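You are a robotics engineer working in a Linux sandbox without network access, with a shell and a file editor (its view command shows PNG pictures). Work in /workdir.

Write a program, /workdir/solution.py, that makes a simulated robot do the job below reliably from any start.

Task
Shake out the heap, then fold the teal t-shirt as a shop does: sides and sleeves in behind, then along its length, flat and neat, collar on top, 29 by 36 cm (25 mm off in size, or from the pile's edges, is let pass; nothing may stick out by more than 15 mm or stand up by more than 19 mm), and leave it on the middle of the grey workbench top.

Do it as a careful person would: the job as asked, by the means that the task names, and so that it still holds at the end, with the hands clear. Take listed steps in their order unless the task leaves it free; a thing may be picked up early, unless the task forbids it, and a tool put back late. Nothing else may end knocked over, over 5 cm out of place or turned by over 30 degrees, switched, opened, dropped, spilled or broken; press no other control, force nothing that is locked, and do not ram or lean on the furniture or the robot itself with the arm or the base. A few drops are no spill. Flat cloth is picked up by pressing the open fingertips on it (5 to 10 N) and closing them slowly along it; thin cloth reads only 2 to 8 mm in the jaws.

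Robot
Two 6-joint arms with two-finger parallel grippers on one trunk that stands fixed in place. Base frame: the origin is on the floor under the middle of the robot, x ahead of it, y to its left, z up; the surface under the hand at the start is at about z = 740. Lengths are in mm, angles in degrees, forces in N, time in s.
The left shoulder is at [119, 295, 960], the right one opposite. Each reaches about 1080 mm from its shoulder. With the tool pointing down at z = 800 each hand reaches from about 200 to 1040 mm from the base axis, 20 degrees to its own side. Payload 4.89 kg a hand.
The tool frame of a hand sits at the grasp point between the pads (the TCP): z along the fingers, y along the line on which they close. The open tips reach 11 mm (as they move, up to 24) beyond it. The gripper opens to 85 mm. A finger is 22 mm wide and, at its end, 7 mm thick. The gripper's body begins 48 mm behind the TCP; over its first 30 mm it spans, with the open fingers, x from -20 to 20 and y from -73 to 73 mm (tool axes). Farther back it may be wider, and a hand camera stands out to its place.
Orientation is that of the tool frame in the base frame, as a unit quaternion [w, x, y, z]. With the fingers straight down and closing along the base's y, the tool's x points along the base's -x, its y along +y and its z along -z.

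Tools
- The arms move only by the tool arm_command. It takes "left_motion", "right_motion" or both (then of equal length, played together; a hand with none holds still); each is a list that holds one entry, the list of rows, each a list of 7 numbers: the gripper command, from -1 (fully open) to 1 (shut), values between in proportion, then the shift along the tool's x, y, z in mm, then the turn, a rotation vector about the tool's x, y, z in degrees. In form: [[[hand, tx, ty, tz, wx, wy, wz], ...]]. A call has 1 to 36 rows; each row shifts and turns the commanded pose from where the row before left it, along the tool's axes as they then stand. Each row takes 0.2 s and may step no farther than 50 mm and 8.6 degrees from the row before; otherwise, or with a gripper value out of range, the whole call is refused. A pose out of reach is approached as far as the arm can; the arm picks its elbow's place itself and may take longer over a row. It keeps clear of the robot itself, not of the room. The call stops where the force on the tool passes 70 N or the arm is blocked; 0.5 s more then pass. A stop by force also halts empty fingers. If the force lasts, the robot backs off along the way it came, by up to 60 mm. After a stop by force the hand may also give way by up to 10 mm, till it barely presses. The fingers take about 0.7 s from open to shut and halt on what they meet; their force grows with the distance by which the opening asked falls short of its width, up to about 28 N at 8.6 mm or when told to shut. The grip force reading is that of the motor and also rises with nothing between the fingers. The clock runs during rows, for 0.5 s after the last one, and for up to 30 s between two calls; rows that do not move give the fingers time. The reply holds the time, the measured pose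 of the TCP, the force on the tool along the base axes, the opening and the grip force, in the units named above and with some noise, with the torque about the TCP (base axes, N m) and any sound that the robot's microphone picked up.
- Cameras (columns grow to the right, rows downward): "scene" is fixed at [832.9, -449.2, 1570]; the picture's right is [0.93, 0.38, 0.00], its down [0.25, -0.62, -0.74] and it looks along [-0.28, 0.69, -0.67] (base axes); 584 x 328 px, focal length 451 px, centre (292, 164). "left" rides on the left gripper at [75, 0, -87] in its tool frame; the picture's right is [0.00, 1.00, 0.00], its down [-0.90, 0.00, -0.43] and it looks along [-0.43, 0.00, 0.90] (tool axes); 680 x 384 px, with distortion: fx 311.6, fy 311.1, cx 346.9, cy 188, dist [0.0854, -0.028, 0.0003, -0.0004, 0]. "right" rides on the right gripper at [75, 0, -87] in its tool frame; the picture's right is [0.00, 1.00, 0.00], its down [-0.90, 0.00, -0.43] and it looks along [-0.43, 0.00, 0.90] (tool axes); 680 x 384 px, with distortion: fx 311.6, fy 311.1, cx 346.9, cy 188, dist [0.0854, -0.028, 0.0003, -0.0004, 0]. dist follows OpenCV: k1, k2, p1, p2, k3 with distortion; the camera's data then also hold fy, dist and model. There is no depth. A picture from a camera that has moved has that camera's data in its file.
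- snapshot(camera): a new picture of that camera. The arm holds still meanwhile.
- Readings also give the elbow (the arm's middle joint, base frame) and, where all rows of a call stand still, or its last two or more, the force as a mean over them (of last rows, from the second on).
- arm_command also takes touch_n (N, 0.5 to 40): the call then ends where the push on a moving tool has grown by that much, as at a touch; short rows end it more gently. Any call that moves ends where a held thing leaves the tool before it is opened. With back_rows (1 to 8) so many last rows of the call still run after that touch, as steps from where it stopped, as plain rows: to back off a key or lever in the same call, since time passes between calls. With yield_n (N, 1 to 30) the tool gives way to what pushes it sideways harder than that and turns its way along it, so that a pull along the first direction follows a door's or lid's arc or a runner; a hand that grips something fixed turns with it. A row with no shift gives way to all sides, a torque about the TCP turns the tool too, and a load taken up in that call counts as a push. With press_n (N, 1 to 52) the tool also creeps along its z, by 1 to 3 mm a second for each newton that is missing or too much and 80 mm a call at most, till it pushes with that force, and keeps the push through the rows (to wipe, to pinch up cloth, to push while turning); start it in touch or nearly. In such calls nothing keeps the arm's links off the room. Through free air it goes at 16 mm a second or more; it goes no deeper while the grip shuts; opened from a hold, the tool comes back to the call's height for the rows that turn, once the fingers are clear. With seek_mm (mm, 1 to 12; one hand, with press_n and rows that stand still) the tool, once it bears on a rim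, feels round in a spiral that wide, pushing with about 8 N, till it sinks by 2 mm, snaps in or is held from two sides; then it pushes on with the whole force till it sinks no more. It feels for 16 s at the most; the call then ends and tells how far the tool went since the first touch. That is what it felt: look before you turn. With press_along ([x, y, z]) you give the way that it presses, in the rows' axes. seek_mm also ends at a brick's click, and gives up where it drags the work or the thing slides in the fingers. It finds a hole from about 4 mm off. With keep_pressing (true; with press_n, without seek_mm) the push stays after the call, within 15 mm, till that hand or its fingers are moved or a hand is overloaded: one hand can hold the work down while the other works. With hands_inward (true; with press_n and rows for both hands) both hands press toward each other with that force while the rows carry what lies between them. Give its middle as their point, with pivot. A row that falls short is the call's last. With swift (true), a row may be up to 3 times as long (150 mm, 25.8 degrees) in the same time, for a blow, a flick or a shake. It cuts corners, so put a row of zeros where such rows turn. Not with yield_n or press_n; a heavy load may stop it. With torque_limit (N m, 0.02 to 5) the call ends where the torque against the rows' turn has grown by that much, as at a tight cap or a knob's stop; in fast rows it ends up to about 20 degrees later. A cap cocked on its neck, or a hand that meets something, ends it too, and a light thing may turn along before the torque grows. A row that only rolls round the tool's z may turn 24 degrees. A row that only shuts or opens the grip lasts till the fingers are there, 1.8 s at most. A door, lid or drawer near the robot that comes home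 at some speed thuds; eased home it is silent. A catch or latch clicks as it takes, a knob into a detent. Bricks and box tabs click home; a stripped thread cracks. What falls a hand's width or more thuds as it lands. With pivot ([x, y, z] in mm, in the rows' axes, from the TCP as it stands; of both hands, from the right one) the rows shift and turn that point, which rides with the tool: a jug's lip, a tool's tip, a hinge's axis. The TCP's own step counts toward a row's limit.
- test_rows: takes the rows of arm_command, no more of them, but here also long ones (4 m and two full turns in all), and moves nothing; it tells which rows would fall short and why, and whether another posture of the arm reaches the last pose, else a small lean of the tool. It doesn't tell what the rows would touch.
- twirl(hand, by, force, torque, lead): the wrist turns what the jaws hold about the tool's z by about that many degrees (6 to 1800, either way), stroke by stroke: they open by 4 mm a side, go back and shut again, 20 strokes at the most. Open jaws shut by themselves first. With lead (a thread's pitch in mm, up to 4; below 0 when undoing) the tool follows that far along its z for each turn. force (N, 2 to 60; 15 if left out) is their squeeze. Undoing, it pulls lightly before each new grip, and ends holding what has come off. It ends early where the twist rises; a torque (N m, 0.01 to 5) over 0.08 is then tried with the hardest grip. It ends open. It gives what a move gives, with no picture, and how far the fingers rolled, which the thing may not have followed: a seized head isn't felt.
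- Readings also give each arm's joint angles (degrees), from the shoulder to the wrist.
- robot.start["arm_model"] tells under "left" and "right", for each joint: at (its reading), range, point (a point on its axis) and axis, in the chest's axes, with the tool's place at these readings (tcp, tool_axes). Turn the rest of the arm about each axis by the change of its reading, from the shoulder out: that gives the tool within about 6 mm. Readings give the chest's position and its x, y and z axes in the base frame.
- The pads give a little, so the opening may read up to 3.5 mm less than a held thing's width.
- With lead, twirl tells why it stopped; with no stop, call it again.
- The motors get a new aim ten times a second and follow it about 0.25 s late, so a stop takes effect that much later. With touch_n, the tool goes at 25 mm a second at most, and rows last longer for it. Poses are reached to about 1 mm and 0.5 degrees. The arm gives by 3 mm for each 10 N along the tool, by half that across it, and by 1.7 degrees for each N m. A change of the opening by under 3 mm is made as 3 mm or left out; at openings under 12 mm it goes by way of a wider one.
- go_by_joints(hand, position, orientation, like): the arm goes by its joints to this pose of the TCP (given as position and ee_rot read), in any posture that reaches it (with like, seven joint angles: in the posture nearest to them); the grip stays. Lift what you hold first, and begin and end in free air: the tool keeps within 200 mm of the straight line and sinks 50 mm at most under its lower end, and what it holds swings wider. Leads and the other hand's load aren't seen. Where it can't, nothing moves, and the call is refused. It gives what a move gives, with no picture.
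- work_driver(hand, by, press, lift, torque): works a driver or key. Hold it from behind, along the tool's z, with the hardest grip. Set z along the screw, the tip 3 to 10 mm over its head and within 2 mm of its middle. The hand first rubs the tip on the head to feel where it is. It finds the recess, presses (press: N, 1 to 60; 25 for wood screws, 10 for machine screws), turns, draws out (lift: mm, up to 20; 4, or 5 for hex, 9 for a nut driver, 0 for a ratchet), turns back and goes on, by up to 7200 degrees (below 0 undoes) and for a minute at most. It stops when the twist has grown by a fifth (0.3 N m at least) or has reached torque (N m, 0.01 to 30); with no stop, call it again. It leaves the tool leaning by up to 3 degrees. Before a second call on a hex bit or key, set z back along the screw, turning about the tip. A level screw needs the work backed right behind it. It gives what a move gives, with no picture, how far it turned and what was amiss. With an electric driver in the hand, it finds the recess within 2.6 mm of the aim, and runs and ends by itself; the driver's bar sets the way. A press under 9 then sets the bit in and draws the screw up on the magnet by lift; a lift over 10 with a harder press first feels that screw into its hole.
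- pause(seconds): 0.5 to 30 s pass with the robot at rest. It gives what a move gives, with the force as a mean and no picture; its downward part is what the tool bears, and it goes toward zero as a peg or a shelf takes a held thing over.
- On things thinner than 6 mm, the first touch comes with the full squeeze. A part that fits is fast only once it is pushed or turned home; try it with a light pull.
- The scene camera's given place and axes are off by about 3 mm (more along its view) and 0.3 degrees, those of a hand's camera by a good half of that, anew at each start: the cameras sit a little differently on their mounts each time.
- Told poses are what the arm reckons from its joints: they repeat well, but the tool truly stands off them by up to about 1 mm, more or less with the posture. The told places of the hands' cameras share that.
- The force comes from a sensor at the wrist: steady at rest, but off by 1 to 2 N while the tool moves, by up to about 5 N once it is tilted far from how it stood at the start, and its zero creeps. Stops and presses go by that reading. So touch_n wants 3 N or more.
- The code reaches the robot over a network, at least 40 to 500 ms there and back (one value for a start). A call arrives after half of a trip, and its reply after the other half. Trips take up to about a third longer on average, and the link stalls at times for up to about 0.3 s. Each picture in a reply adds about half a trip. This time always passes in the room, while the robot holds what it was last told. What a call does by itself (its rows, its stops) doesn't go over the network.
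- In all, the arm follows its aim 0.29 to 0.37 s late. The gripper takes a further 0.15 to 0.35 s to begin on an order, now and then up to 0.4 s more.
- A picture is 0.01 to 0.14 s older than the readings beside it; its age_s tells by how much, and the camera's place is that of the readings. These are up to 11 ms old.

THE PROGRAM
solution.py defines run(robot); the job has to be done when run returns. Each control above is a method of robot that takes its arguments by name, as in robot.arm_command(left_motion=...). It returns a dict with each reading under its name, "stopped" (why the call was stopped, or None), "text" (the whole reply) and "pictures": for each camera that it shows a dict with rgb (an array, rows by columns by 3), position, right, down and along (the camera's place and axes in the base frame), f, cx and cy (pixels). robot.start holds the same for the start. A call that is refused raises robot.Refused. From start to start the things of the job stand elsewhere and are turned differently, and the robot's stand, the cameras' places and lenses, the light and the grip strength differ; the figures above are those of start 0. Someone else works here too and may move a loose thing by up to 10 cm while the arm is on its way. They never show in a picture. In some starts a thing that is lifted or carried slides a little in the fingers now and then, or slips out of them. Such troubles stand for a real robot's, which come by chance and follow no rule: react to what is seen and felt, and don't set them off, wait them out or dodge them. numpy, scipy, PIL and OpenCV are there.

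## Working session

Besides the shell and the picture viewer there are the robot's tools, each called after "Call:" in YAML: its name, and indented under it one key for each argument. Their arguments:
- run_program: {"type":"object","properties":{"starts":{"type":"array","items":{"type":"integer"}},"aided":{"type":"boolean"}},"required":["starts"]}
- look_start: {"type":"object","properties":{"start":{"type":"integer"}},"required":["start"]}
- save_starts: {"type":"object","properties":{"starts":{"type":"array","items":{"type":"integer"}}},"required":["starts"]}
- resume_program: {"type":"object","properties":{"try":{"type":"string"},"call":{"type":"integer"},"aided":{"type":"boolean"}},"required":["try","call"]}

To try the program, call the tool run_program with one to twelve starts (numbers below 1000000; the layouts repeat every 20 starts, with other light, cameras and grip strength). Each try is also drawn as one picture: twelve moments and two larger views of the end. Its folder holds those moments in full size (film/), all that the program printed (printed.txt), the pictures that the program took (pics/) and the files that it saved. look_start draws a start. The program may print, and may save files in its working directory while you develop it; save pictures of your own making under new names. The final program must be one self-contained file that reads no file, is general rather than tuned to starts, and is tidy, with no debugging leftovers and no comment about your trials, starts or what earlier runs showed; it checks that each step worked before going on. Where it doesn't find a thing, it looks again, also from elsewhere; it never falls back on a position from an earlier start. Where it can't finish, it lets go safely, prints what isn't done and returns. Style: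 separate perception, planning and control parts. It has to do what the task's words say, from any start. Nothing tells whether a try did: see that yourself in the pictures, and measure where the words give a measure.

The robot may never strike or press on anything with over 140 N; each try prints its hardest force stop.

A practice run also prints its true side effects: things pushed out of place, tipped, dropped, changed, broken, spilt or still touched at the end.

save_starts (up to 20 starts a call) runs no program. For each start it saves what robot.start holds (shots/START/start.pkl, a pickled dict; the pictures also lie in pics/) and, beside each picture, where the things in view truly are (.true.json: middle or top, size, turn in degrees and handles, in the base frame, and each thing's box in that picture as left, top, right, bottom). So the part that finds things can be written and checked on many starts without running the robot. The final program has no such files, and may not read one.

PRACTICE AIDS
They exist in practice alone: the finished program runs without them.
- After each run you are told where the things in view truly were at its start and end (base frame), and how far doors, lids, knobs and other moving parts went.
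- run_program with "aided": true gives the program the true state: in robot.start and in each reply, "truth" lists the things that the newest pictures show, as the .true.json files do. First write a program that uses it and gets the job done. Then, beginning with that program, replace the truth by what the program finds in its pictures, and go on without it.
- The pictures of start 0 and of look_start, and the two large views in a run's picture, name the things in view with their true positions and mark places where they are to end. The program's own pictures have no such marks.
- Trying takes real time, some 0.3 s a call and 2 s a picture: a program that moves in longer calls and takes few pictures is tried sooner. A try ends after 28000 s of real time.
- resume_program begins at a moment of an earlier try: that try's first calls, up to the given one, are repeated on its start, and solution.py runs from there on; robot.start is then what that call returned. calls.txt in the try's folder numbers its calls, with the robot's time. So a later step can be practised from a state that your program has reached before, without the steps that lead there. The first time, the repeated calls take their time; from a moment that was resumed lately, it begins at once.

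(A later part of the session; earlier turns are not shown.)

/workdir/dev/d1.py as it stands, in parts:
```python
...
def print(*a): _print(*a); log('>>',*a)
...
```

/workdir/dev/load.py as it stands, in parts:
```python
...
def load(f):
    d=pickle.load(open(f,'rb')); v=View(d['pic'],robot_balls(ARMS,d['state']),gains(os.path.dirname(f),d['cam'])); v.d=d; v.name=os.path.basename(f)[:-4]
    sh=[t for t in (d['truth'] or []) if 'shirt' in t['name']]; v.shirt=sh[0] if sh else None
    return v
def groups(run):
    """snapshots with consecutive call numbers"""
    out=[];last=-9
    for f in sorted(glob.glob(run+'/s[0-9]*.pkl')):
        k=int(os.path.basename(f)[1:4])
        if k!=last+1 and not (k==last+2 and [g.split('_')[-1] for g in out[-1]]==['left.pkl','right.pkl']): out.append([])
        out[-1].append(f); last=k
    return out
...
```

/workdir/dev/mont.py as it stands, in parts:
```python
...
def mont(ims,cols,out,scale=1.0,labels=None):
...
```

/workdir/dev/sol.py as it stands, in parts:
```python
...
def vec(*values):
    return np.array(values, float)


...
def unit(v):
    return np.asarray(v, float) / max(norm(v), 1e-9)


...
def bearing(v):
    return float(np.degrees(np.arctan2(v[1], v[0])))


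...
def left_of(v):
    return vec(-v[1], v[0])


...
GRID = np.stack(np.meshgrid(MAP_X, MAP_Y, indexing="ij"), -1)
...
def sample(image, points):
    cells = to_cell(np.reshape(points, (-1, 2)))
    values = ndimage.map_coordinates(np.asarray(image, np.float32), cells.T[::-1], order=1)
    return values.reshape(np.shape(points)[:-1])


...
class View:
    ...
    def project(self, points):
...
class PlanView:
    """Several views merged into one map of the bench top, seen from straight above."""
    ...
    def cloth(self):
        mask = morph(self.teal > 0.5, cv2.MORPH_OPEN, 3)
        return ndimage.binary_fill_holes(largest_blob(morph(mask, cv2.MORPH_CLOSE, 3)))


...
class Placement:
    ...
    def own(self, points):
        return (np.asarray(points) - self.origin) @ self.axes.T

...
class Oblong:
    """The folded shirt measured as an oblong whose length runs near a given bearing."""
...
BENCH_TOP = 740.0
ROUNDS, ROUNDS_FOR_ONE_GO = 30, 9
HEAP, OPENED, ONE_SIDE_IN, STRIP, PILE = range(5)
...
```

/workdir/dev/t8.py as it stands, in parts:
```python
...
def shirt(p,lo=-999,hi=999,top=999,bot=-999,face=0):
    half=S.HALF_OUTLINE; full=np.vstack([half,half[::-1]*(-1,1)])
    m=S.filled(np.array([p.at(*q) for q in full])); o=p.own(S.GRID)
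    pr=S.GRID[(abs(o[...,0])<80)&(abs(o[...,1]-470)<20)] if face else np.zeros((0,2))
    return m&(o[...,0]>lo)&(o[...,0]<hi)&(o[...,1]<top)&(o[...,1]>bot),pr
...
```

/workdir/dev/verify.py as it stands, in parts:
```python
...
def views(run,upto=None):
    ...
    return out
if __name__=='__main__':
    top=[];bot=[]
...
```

```bash
cd /workdir/dev; cat > stereo.py <<'EOF'
"""stereo.py out run... : smoothed plane sweep between the two hand cameras; heights over the bench as seen by the same pair"""
from verify import *
def volume(A,B,G,zs,sig=3.0):
    def band(v,P):
        px=v.project(P); g=cv2.remap(np.log(v.rgb.mean(-1)+5),px,None,cv2.INTER_CUBIC)
        w=cv2.remap(cv2.erode(np.pad(v.free[2:-2,2:-2],2).astype(np.uint8),np.ones((5,5))).astype(np.float32),px,None,cv2.INTER_LINEAR)
        w=(w>0.99).astype(np.float32); blur=lambda s:cv2.GaussianBlur(g*w,(0,0),s)/(cv2.GaussianBlur(w,(0,0),s)+1e-4)
        f=(blur(0.8)-blur(5))*w; return f/np.sqrt(cv2.GaussianBlur(f*f,(0,0),sig)+4e-5),w
    out=[]
    for z in zs:
        P=np.dstack([G,np.full(G.shape[:2],z)]); a=[band(v,P) for v in A]; b=[band(v,P) for v in B]
        fa,fb=(sum(f for f,_ in s)/np.maximum(sum(w for _,w in s),1) for s in(a,b))
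        out.append(cv2.GaussianBlur(fa*fb,(0,0),sig))
    return np.array(out).transpose(1,2,0)
def sgm(C,p1=0.25,p2=4.0):
    S=np.zeros_like(C)
    for ax in(0,1):
        for flip in(1,-1):
            c=np.moveaxis(C,ax,0)[::flip]; L=c.copy()
            for i in range(1,len(c)):
                p=L[i-1]; m=p.min(-1,keepdims=True); q=np.minimum(p,m+p2)
                q[:,1:]=np.minimum(q[:,1:],p[:,:-1]+p1); q[:,:-1]=np.minimum(q[:,:-1],p[:,1:]+p1); L[i]=c[i]+q-m
            S+=np.moveaxis(L[::flip],0,ax)
    return S
def pile_heights(hv):
    m=PlanView(hv,754).cloth(); c=GRID[m].mean(0); ax=np.arange(270,-270,-1.5); G=np.stack(np.meshgrid(c[0]+ax,c[1]+ax,indexing='ij'),-1)
    A,B=hv[0::2],hv[1::2]; zs=np.arange(725,800,1.0); mm=sample(m,G)>0.5
    # relative shift across the baseline
    import copy; best=None; base=unit((A[0].eye-B[0].eye)[:2]); inner=cv2.erode(mm.astype(np.uint8),np.ones((21,21)))>0
    for d in np.arange(-9,9.1,1.5):
        B2=[copy.copy(v) for v in B]
        for v in B2: v.eye=v.eye+vec(*left_of(base)*d,0)
        s=volume(A,B2,G[40:-40,40:-40],np.arange(750,782,3.0)).max(-1)[inner[40:-40,40:-40]].mean()
        if best is None or s>best[0]: best=(s,d,B2)
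    V=volume(A,best[2],G,zs); H=zs[sgm(-V).argmin(-1)]; H=ndimage.median_filter(H,7)
    ring=(cv2.dilate(mm.astype(np.uint8),np.ones((31,31)))==0); curve=V[ring].mean(0); z0=zs[:32][curve[:32].argmax()]
    return H,cv2.erode(mm.astype(np.uint8),np.ones((15,15)))>0,z0,best[:2],curve.max()
if __name__=='__main__':
    ims=[]
    for run in sys.argv[2:]:
        true=None
        if glob.glob(run+'/s0*.pkl'):
            g=[x for x in groups(run) if len(x)>=3][-1]; vs=[load(f) for f in g]; hv=[v for v in vs if v.on_hand]; true=[v.shirt['top_z'] for v in vs if v.shirt][-1]-740
        else: hv=[v for v in views(run) if v.on_hand]
        H,inner,z0,b,cm=pile_heights(hv); h=H[inner]; p=np.percentile(h,[50,99,99.9])
        print(run[-8:],'bench',z0,'(%.2f)'%cm,'match %.2f shift %.1f'%b,'median %.0f top %.0f/%.0f  stands up %.0f/%.0f'%(p[0]-z0,p[1]-z0,p[2]-z0,p[1]-p[0],p[2]-p[0]),'true top',true,flush=True)
        im=cv2.applyColorMap(np.clip((H-p[0]+25)*255/50,0,255).astype(np.uint8),cv2.COLORMAP_JET); im[~inner]=0; cv2.putText(im,run.split('start')[-1],(4,22),0,0.8,(255,255,255),2); ims.append(im)
    ims+=[ims[0]*0]*(-len(ims)%6); mont(ims,6,sys.argv[1],0.75)
EOF
for r in ../runs/034_start*; do echo $r $(tail -1 $r/printed.txt); done
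(python stereo.py /tmp/h34.png ../runs/034_start{41,42,43,45,46,47,48,49,50,52,53,55} > /tmp/h34.txt 2>&1 &  python stereo.py /tmp/h35.png ../runs/035_start{100,101,104,110,111,112,114,116,117,118,119} > /tmp/h35.txt 2>&1; wait); cat /tmp/h34.txt /tmp/h35.txt
```

```text
../runs/034_start41 None
../runs/034_start42 the shirt is not folded
../runs/034_start43 None
../runs/034_start45 None
../runs/034_start46 None
../runs/034_start47 None
../runs/034_start48 None
../runs/034_start49 None
../runs/034_start50 the shirt is folded, but not right in its flatness
../runs/034_start52 the shirt is not folded
../runs/034_start53 None
../runs/034_start55 None
_start41 bench 730.0 (0.13) match 0.62 shift -4.5 median 28 top 44/64  stands up 16/36 true top 37.0
_start42 bench 737.0 (0.16) match 0.68 shift -3.0 median 12 top 53/62  stands up 41/50 true top 27.0
_start43 bench 740.0 (0.13) match 0.57 shift 3.0 median 20 top 59/59  stands up 39/39 true top 35.0
_start45 bench 739.0 (0.16) match 0.64 shift 3.0 median 26 top 56/60  stands up 30/34 true top 41.0
_start46 bench 738.0 (0.15) match 0.62 shift -1.5 median 27 top 50/60  stands up 23/33 true top 42.0
_start47 bench 737.0 (0.12) match 0.59 shift 1.5 median 24 top 48/56  stands up 24/32 true top 38.0
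_start48 bench 736.0 (0.17) match 0.65 shift -6.0 median 24 top 61/63  stands up 37/39 true top 38.0
_start49 bench 745.0 (0.14) match 0.64 shift 0.0 median 24 top 52/54  stands up 28/30 true top 37.0
_start50 bench 742.0 (0.14) match 0.57 shift -6.0 median 27 top 57/57  stands up 30/30 true top 41.0
_start52 bench 739.0 (0.07) match 0.64 shift 1.5 median 31 top 60/60  stands up 29/29 true top 73.0
_start53 bench 741.0 (0.16) match 0.65 shift 4.5 median 25 top 47/58  stands up 22/33 true top 37.0
_start55 bench 741.0 (0.13) match 0.59 shift -3.0 median 27 top 52/58  stands up 25/31 true top 40.0
start100 bench 739.0 (0.12) match 0.58 shift 3.0 median 24 top 60/60  stands up 36/36 true top None
start101 bench 738.0 (0.16) match 0.64 shift 1.5 median 25 top 55/59  stands up 30/34 true top None
start104 bench 744.0 (0.13) match 0.61 shift 3.0 median 28 top 49/54  stands up 21/26 true top None
start110 bench 729.0 (0.08) match 0.57 shift -1.5 median 30 top 61/68  stands up 31/38 true top None
start111 bench 738.0 (0.10) match 0.58 shift 1.5 median 31 top 57/61  stands up 26/30 true top None
start112 bench 741.0 (0.15) match 0.64 shift -3.0 median 24 top 56/58  stands up 32/34 true top None
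start114 bench 747.0 (0.10) match 0.55 shift 4.5 median 22 top 49/50  stands up 27/28 true top None
start116 bench 743.0 (0.11) match 0.62 shift -1.5 median 24 top 37/56  stands up 13/32 true top None
start117 bench 739.0 (0.14) match 0.65 shift 0.0 median 22 top 50/60  stands up 28/38 true top None
start118 bench 742.0 (0.11) match 0.62 shift 1.5 median 26 top 40/57  stands up 14/31 true top None
start119 bench 729.0 (0.10) match 0.53 shift -7.5 median 27 top 68/70  stands up 41/43 true top None
```

View /tmp/h34.png

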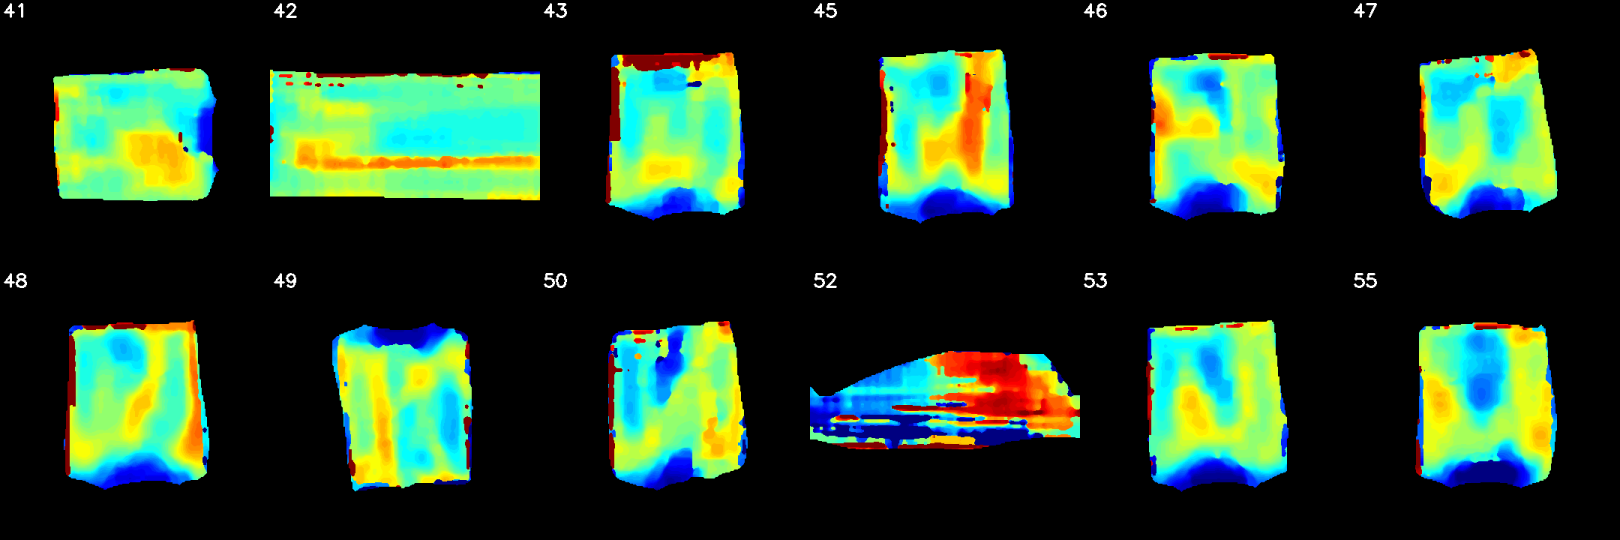

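View /tmp/h35.png

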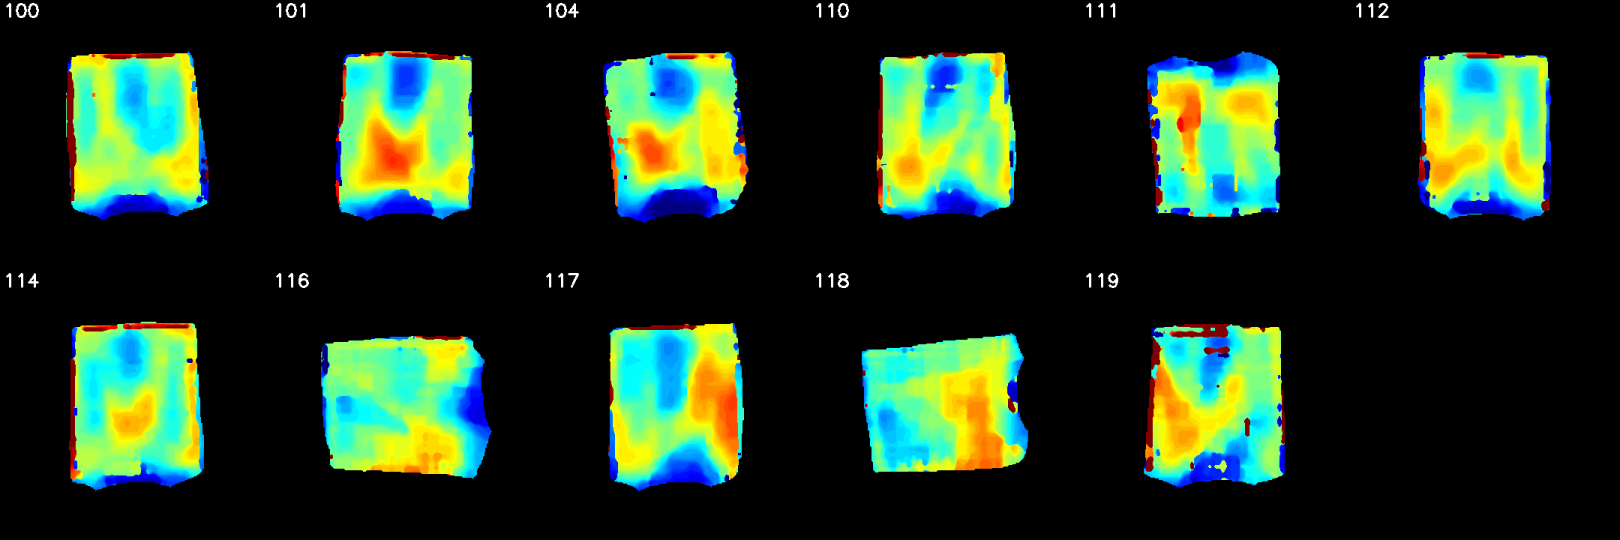

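```bash
cd /workdir/dev; python - <<'EOF'
s=open('stereo.py').read()
s=s.replace("H,inner,z0,b,cm=pile_heights(hv); h=H[inner]; p=np.percentile(h,[50,99,99.9])",
"H,inner,z0,b,cm=pile_heights(hv); core=cv2.erode(inner.astype(np.uint8),np.ones((17,17)))>0; O=ndimage.grey_opening(H,(11,11)); p=[np.median(H[inner]),np.percentile(O[core],99),O[core].max()]")
open('stereo.py','w').write(s)
EOF
(python stereo.py /tmp/h34.png ../runs/034_start{41,43,45,46,47,48,49,50,53,55} > /tmp/h34.txt 2>&1 &  python stereo.py /tmp/h35.png ../runs/035_start{100,101,104,110,111,112,114,116,117,118,119} > /tmp/h35.txt 2>&1; wait); cat /tmp/h34.txt /tmp/h35.txt
cat > /tmp/meas.py <<'EOF'
import sys; sys.path.insert(0,'/workdir/dev')
from verify import *
for s in (100,101,104,110,111,112,114,116,117,118,119):
    hv=[v for v in views('/workdir/runs/035_start%d'%s) if v.on_hand]; m=PlanView(hv,754).cloth()
    a=90 if s in(116,118) else 0; a={116:-90,118:-90,111:0}.get(s,180)
    o=Oblong(m,a); own=o.place.own(GRID[m]); u=own[:,0]
    print(s,'w %.0f span %.0f len %.0f'%(o.width,o.span,o.length),'side out %.0f'%(np.abs(u).max()-o.width/2),'fold out %.0f'%(o.bottom-own[:,1].min()),'top out %.0f'%(own[:,1].max()-o.top),'narrowest %.0f'%np.percentile(o.sides[1]-o.sides[0],3))
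EOF
python /tmp/meas.py
```

```text
_start41 bench 730.0 (0.13) match 0.62 shift -4.5 median 28 top 38/38  stands up 10/10 true top 37.0
_start43 bench 740.0 (0.13) match 0.57 shift 3.0 median 20 top 57/59  stands up 37/39 true top 35.0
_start45 bench 739.0 (0.16) match 0.64 shift 3.0 median 26 top 40/53  stands up 14/27 true top 41.0
_start46 bench 738.0 (0.15) match 0.62 shift -1.5 median 27 top 39/40  stands up 12/13 true top 42.0
_start47 bench 737.0 (0.12) match 0.59 shift 1.5 median 24 top 32/34  stands up 8/10 true top 38.0
_start48 bench 736.0 (0.17) match 0.65 shift -6.0 median 24 top 37/62  stands up 13/38 true top 38.0
_start49 bench 745.0 (0.14) match 0.64 shift 0.0 median 24 top 33/34  stands up 9/10 true top 37.0
_start50 bench 742.0 (0.14) match 0.57 shift -6.0 median 27 top 36/38  stands up 9/11 true top 41.0
_start53 bench 741.0 (0.16) match 0.65 shift 4.5 median 25 top 33/34  stands up 8/9 true top 37.0
_start55 bench 741.0 (0.13) match 0.59 shift -3.0 median 27 top 36/36  stands up 9/9 true top 40.0
start100 bench 739.0 (0.12) match 0.58 shift 3.0 median 24 top 31/60  stands up 7/36 true top None
start101 bench 738.0 (0.16) match 0.64 shift 1.5 median 25 top 41/41  stands up 16/16 true top None
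start104 bench 744.0 (0.13) match 0.61 shift 3.0 median 28 top 43/43  stands up 15/15 true top None
start110 bench 729.0 (0.08) match 0.57 shift -1.5 median 30 top 40/41  stands up 10/11 true top None
start111 bench 738.0 (0.10) match 0.58 shift 1.5 median 31 top 45/46  stands up 14/15 true top None
start112 bench 741.0 (0.15) match 0.64 shift -3.0 median 24 top 35/35  stands up 11/11 true top None
start114 bench 747.0 (0.10) match 0.55 shift 4.5 median 22 top 32/32  stands up 10/10 true top None
start116 bench 743.0 (0.11) match 0.62 shift -1.5 median 24 top 32/35  stands up 8/11 true top None
start117 bench 739.0 (0.14) match 0.65 shift 0.0 median 22 top 37/37  stands up 15/15 true top None
start118 bench 742.0 (0.11) match 0.62 shift 1.5 median 26 top 38/40  stands up 12/14 true top None
start119 bench 729.0 (0.10) match 0.53 shift -7.5 median 27 top 39/61  stands up 12/34 true top None
100 w 294 span 300 len 356 side out 4 fold out 5 top out 2 narrowest 272
101 w 290 span 299 len 361 side out 4 fold out 3 top out 3 narrowest 280
104 w 292 span 296 len 356 side out 4 fold out 5 top out 3 narrowest 268
110 w 292 span 300 len 354 side out 4 fold out 3 top out 2 narrowest 278
111 w 278 span 288 len 352 side out 5 fold out 2 top out 1 narrowest 268
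112 w 280 span 289 len 357 side out 4 fold out 2 top out 4 narrowest 278
114 w 280 span 290 len 356 side out 6 fold out 3 top out 4 narrowest 270
116 w 294 span 306 len 363 side out 9 fold out 2 top out 4 narrowest 274
117 w 288 span 292 len 355 side out 3 fold out 5 top out 2 narrowest 276
118 w 280 span 288 len 350 side out 5 fold out 2 top out 3 narrowest 266
119 w 292 span 304 len 352 side out 8 fold out 1 top out 3 narrowest 278
```

```bash
cd /workdir; for r in runs/034_start*; do echo $r $(tail -1 $r/calls.txt | cut -c1-20); done; cd dev; sed -i 's/^ROUNDS, ROUNDS_FOR_ONE_GO = 30, 9/ROUNDS, ROUNDS_FOR_ONE_GO = 45, 9/' parts/p_job.py; python build.py; cp sol.py ../solution.py; cp sol.py sol_036.py; diff sol_035.py ../solution.py; python -c "import ast;ast.parse(open('../solution.py').read());print('ok')"; grep -n -e 'open(' -e pickle -e truth -e import ../solution.py
```

```text
runs/034_start41 188 403.0 s snapshot
runs/034_start42 186 473.7 s snapshot
runs/034_start43 117 291.7 s snapshot
runs/034_start45 92 200.2 s snapshot
runs/034_start46 109 264.2 s snapshot
runs/034_start47 92 191.5 s snapshot
runs/034_start48 120 314.2 s snapshot
runs/034_start49 92 211.5 s snapshot
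runs/034_start50 108 253.3 s snapshot
runs/034_start52 209 462.6 s snapshot
runs/034_start53 93 221.5 s snapshot
runs/034_start55 118 249.2 s snapshot
1361c1361
< ROUNDS, ROUNDS_FOR_ONE_GO = 30, 9
---
> ROUNDS, ROUNDS_FOR_ONE_GO = 45, 9
ok
8:from collections import namedtuple
9:from itertools import islice, product
11:import cv2
12:import numpy as np
13:from scipy import ndimage, spatial
14:from scipy.spatial.transform import Rotation
15:from scipy.stats import theilslopes
```

Call:
run_program:
  starts: [125,127]

```text
start 125: the program ran to its end; ended at 1316 s after 545 calls; force stops 0; side effects: none; picture: runs/036_start125/film.png
truly, at the start (base frame, mm): teal t-shirt middle [751.0, 105.0, 781.0], its own corners (two of the hem, then the upper outer ends) [[846.0, 117.0, 749.0], [743.0, 82.0, 741.0], [838.0, 212.0, 748.0], [826.0, 40.0, 741.0]], the middle of its top edge [645.0, 139.0, 744.0], 12% lying open
truly, at the end (base frame, mm): middle of the grey workbench top top [755.0, 110.0, 740.0], turned -90.0 degrees; teal t-shirt middle [761.0, 53.0, 755.0], its own corners (two of the hem, then the upper outer ends) [[624.0, -17.0, 742.0], [653.0, 113.0, 748.0], [674.0, 59.0, 750.0], [686.0, 9.0, 749.0]], the middle of its top edge [576.0, 53.0, 742.0], 29% lying open
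Shaking the shirt out
Spreading the shirt by two tips
Folding the first side in behind
Folding the second side in behind
Folding along the length
The pile measures 286 (at most 294) by 348 mm
The pile is not right in its flatness
Shaking the shirt out
Spreading the shirt by two tips
Folding the first side in behind
Folding the first side in behind
Folding the second side in behind
Folding along the length
The pile measures 282 (at most 290) by 362 mm
The pile is not right in its flatness
Shaking the shirt out
Spreading the shirt by two tips
Spreading the shirt by two tips
Shaking the shirt out
Laying the shirt out by one side
Laying the shirt out by one side
Folding the first side in behind
Folding the first side in behind
Shaking the shirt out
Spreading the shirt by two tips
Folding the first side in behind
Folding the first side in behind
Spreading the shirt by two tips
Shaking the shirt out
Spreading the shirt by two tips
Laying the shirt out by one side
Shaking the shirt out
Spreading the shirt by two tips
Folding the first side in behind
Folding the second side in behind
Folding along the length
The pile measures 290 (at most 300) by 360 mm
The shirt lies folded on the bench top.

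start 127: the program ran to its end; ended at 206 s after 90 calls; force stops 0; side effects: none; picture: runs/036_start127/film.png
truly, at the start (base frame, mm): teal t-shirt middle [689.0, 185.0, 781.0], its own corners (two of the hem, then the upper outer ends) [[594.0, 172.0, 749.0], [697.0, 207.0, 741.0], [603.0, 78.0, 748.0], [614.0, 249.0, 741.0]], the middle of its top edge [795.0, 150.0, 744.0], 12% lying open; washing basket middle [781.0, -268.0, 775.0], turned -165.0 degrees
truly, at the end (base frame, mm): middle of the grey workbench top top [705.0, 160.0, 740.0], turned -90.0 degrees; teal t-shirt middle [643.0, 166.0, 753.0], its own corners (two of the hem, then the upper outer ends) [[799.0, 250.0, 745.0], [803.0, 94.0, 745.0], [731.0, 210.0, 750.0], [702.0, 190.0, 745.0]], the middle of its top edge [810.0, 186.0, 742.0], 28% lying open
Shaking the shirt out
Laying the shirt out by one side
Folding the first side in behind
Folding the second side in behind
Folding along the length
The pile measures 288 (at most 302) by 346 mm
The shirt lies folded on the bench top.
```

```bash
cd /workdir/dev; python stereo.py /tmp/h36.png ../runs/036_start{125,127}; python verify.py /tmp/v36.png ../runs/036_start{125,127}; cat > /tmp/meas.py <<'EOF'
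import sys; sys.path.insert(0,'/workdir/dev')
from verify import *
for s,a in ((125,180),(127,0)):
    hv=[v for v in views('/workdir/runs/036_start%d'%s) if v.on_hand]; m=PlanView(hv,754).cloth()
    o=Oblong(m,a); own=o.place.own(GRID[m]); u=own[:,0]
    print(s,'w %.0f span %.0f len %.0f'%(o.width,o.span,o.length),'side out %.0f'%(np.abs(u).max()-o.width/2),'fold out %.0f'%(o.bottom-own[:,1].min()),'top out %.0f'%(own[:,1].max()-o.top),'narrowest %.0f'%np.percentile(o.sides[1]-o.sides[0],3))
EOF
python /tmp/meas.py; python - <<'EOF'
import cv2,numpy as np
a=[cv2.imread('/workdir/runs/036_start%d/film.png'%s)[620:980] for s in(125,127)]
v=cv2.imread('/tmp/v36.png'); v=v[:v.shape[0]//2]; h=cv2.imread('/tmp/h36.png')[:, :540]
row=np.zeros((390,1280,3),np.uint8); row[:v.shape[0],:740]=v[:,:740]; row[:h.shape[0],740:]=h
cv2.imwrite('/tmp/end36.png',np.vstack(a+[row]))
EOF
cmp ../solution.py ../runs/036_start127/solution.py && echo same file
```

```text
start125 bench 740.0 (0.08) match 0.52 shift -4.5 median 27 top 44/46  stands up 17/19 true top None
start127 bench 743.0 (0.08) match 0.60 shift -6.0 median 25 top 35/38  stands up 10/13 true top None
start125 rect [300. 365.] centre [747.  57.] bench mid [797. 106.] h 5/50/95/99.5 [ 1. 28. 60. 60.] cover 0.73
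start127 rect [303. 348.] centre [651. 165.] bench mid [744. 160.] h 5/50/95/99.5 [ 1. 28. 54. 60.] cover 0.82
125 w 290 span 300 len 360 side out 6 fold out 3 top out 2 narrowest 268
127 w 288 span 302 len 346 side out 6 fold out 4 top out 6 narrowest 266
same file
```

View /tmp/end36.png

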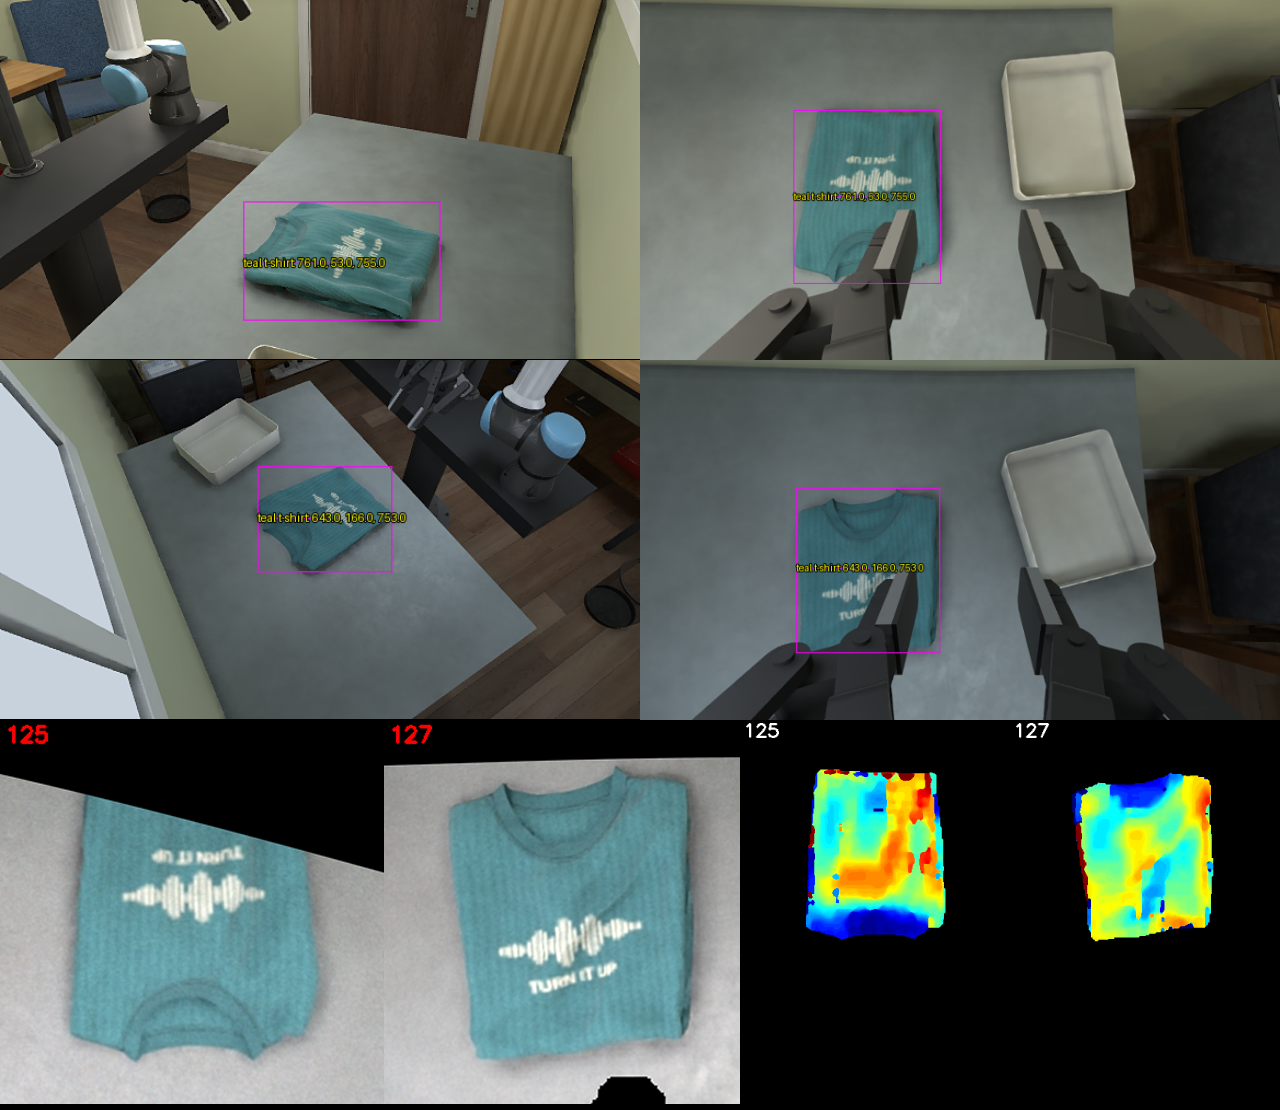

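```bash
cd /workdir/dev; grep -rl "own corners" ../runs/035* ../runs/036* . 2>/dev/null | head; python - <<'EOF'
from load import *
for s in (41,43,45,46,47,48,49,50,53,55):
    run='/workdir/runs/034_start%d'%s; g=[x for x in groups(run) if len(x)>=3][-1]; vs=[load(f) for f in g]
    sh=[v.shirt for v in vs if v.shirt][-1]; m=PlanView([v for v in vs if v.on_hand],754).cloth(); c=GRID[m].mean(0)
    o=Oblong(m,round(bearing(np.array(sh['neck'][:2])-c)/90)*90)
    nape=o.place.own(sh['neck'][:2])[1]; hem=[o.place.own(p[:2]) for p in sh['own_corners'][:2]]
    print(s,'hem corners behind the nape',[round(nape-h[1]) for h in hem],'behind collar tips',[round(o.top-h[1]) for h in hem],'u',[round(h[0]) for h in hem])
EOF
```

```text
41 hem corners behind the nape [27, 33] behind collar tips [44, 50] u [-47, 59]
43 hem corners behind the nape [13, 39] behind collar tips [28, 54] u [-58, 49]
45 hem corners behind the nape [48, 51] behind collar tips [68, 70] u [-80, 53]
46 hem corners behind the nape [17, 27] behind collar tips [30, 41] u [-83, 94]
47 hem corners behind the nape [9, 5] behind collar tips [21, 16] u [-63, 81]
48 hem corners behind the nape [27, 29] behind collar tips [37, 39] u [-75, 94]
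49 hem corners behind the nape [41, 54] behind collar tips [51, 65] u [-53, 87]
50 hem corners behind the nape [15, 20] behind collar tips [28, 33] u [-88, 75]
53 hem corners behind the nape [48, 39] behind collar tips [64, 55] u [-46, 84]
55 hem corners behind the nape [49, 38] behind collar tips [66, 56] u [-111, 95]
```

```bash
cd /workdir; grep -H -e 'did not work' -e 'not right' -e 'Not done' runs/035_start*/printed.txt runs/036_start*/printed.txt | cut -c1-150; cmp solution.py runs/036_start125/solution.py && echo "solution.py is the file that was run"; grep -n '#' solution.py | grep -v '# ====' | cut -c1-130 | wc -l
```

```text
runs/035_start102/printed.txt:That did not work: the sides folded in are not fast in the fingers
runs/035_start102/printed.txt:The pile is not right in its width
runs/035_start102/printed.txt:That did not work: stopped in row 3 (right hand): the force on the tool passed its limit at 70 N (the readings are from 
runs/035_start102/printed.txt:Not done: the shirt is not folded
runs/035_start104/printed.txt:The pile is not right in its flatness
runs/035_start111/printed.txt:The pile is not right in its flatness and its width
runs/035_start112/printed.txt:The pile is not right in its width
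runs/035_start116/printed.txt:The pile is not right in its flatness
runs/036_start125/printed.txt:The pile is not right in its flatness
runs/036_start125/printed.txt:The pile is not right in its flatness
solution.py is the file that was run
23
```

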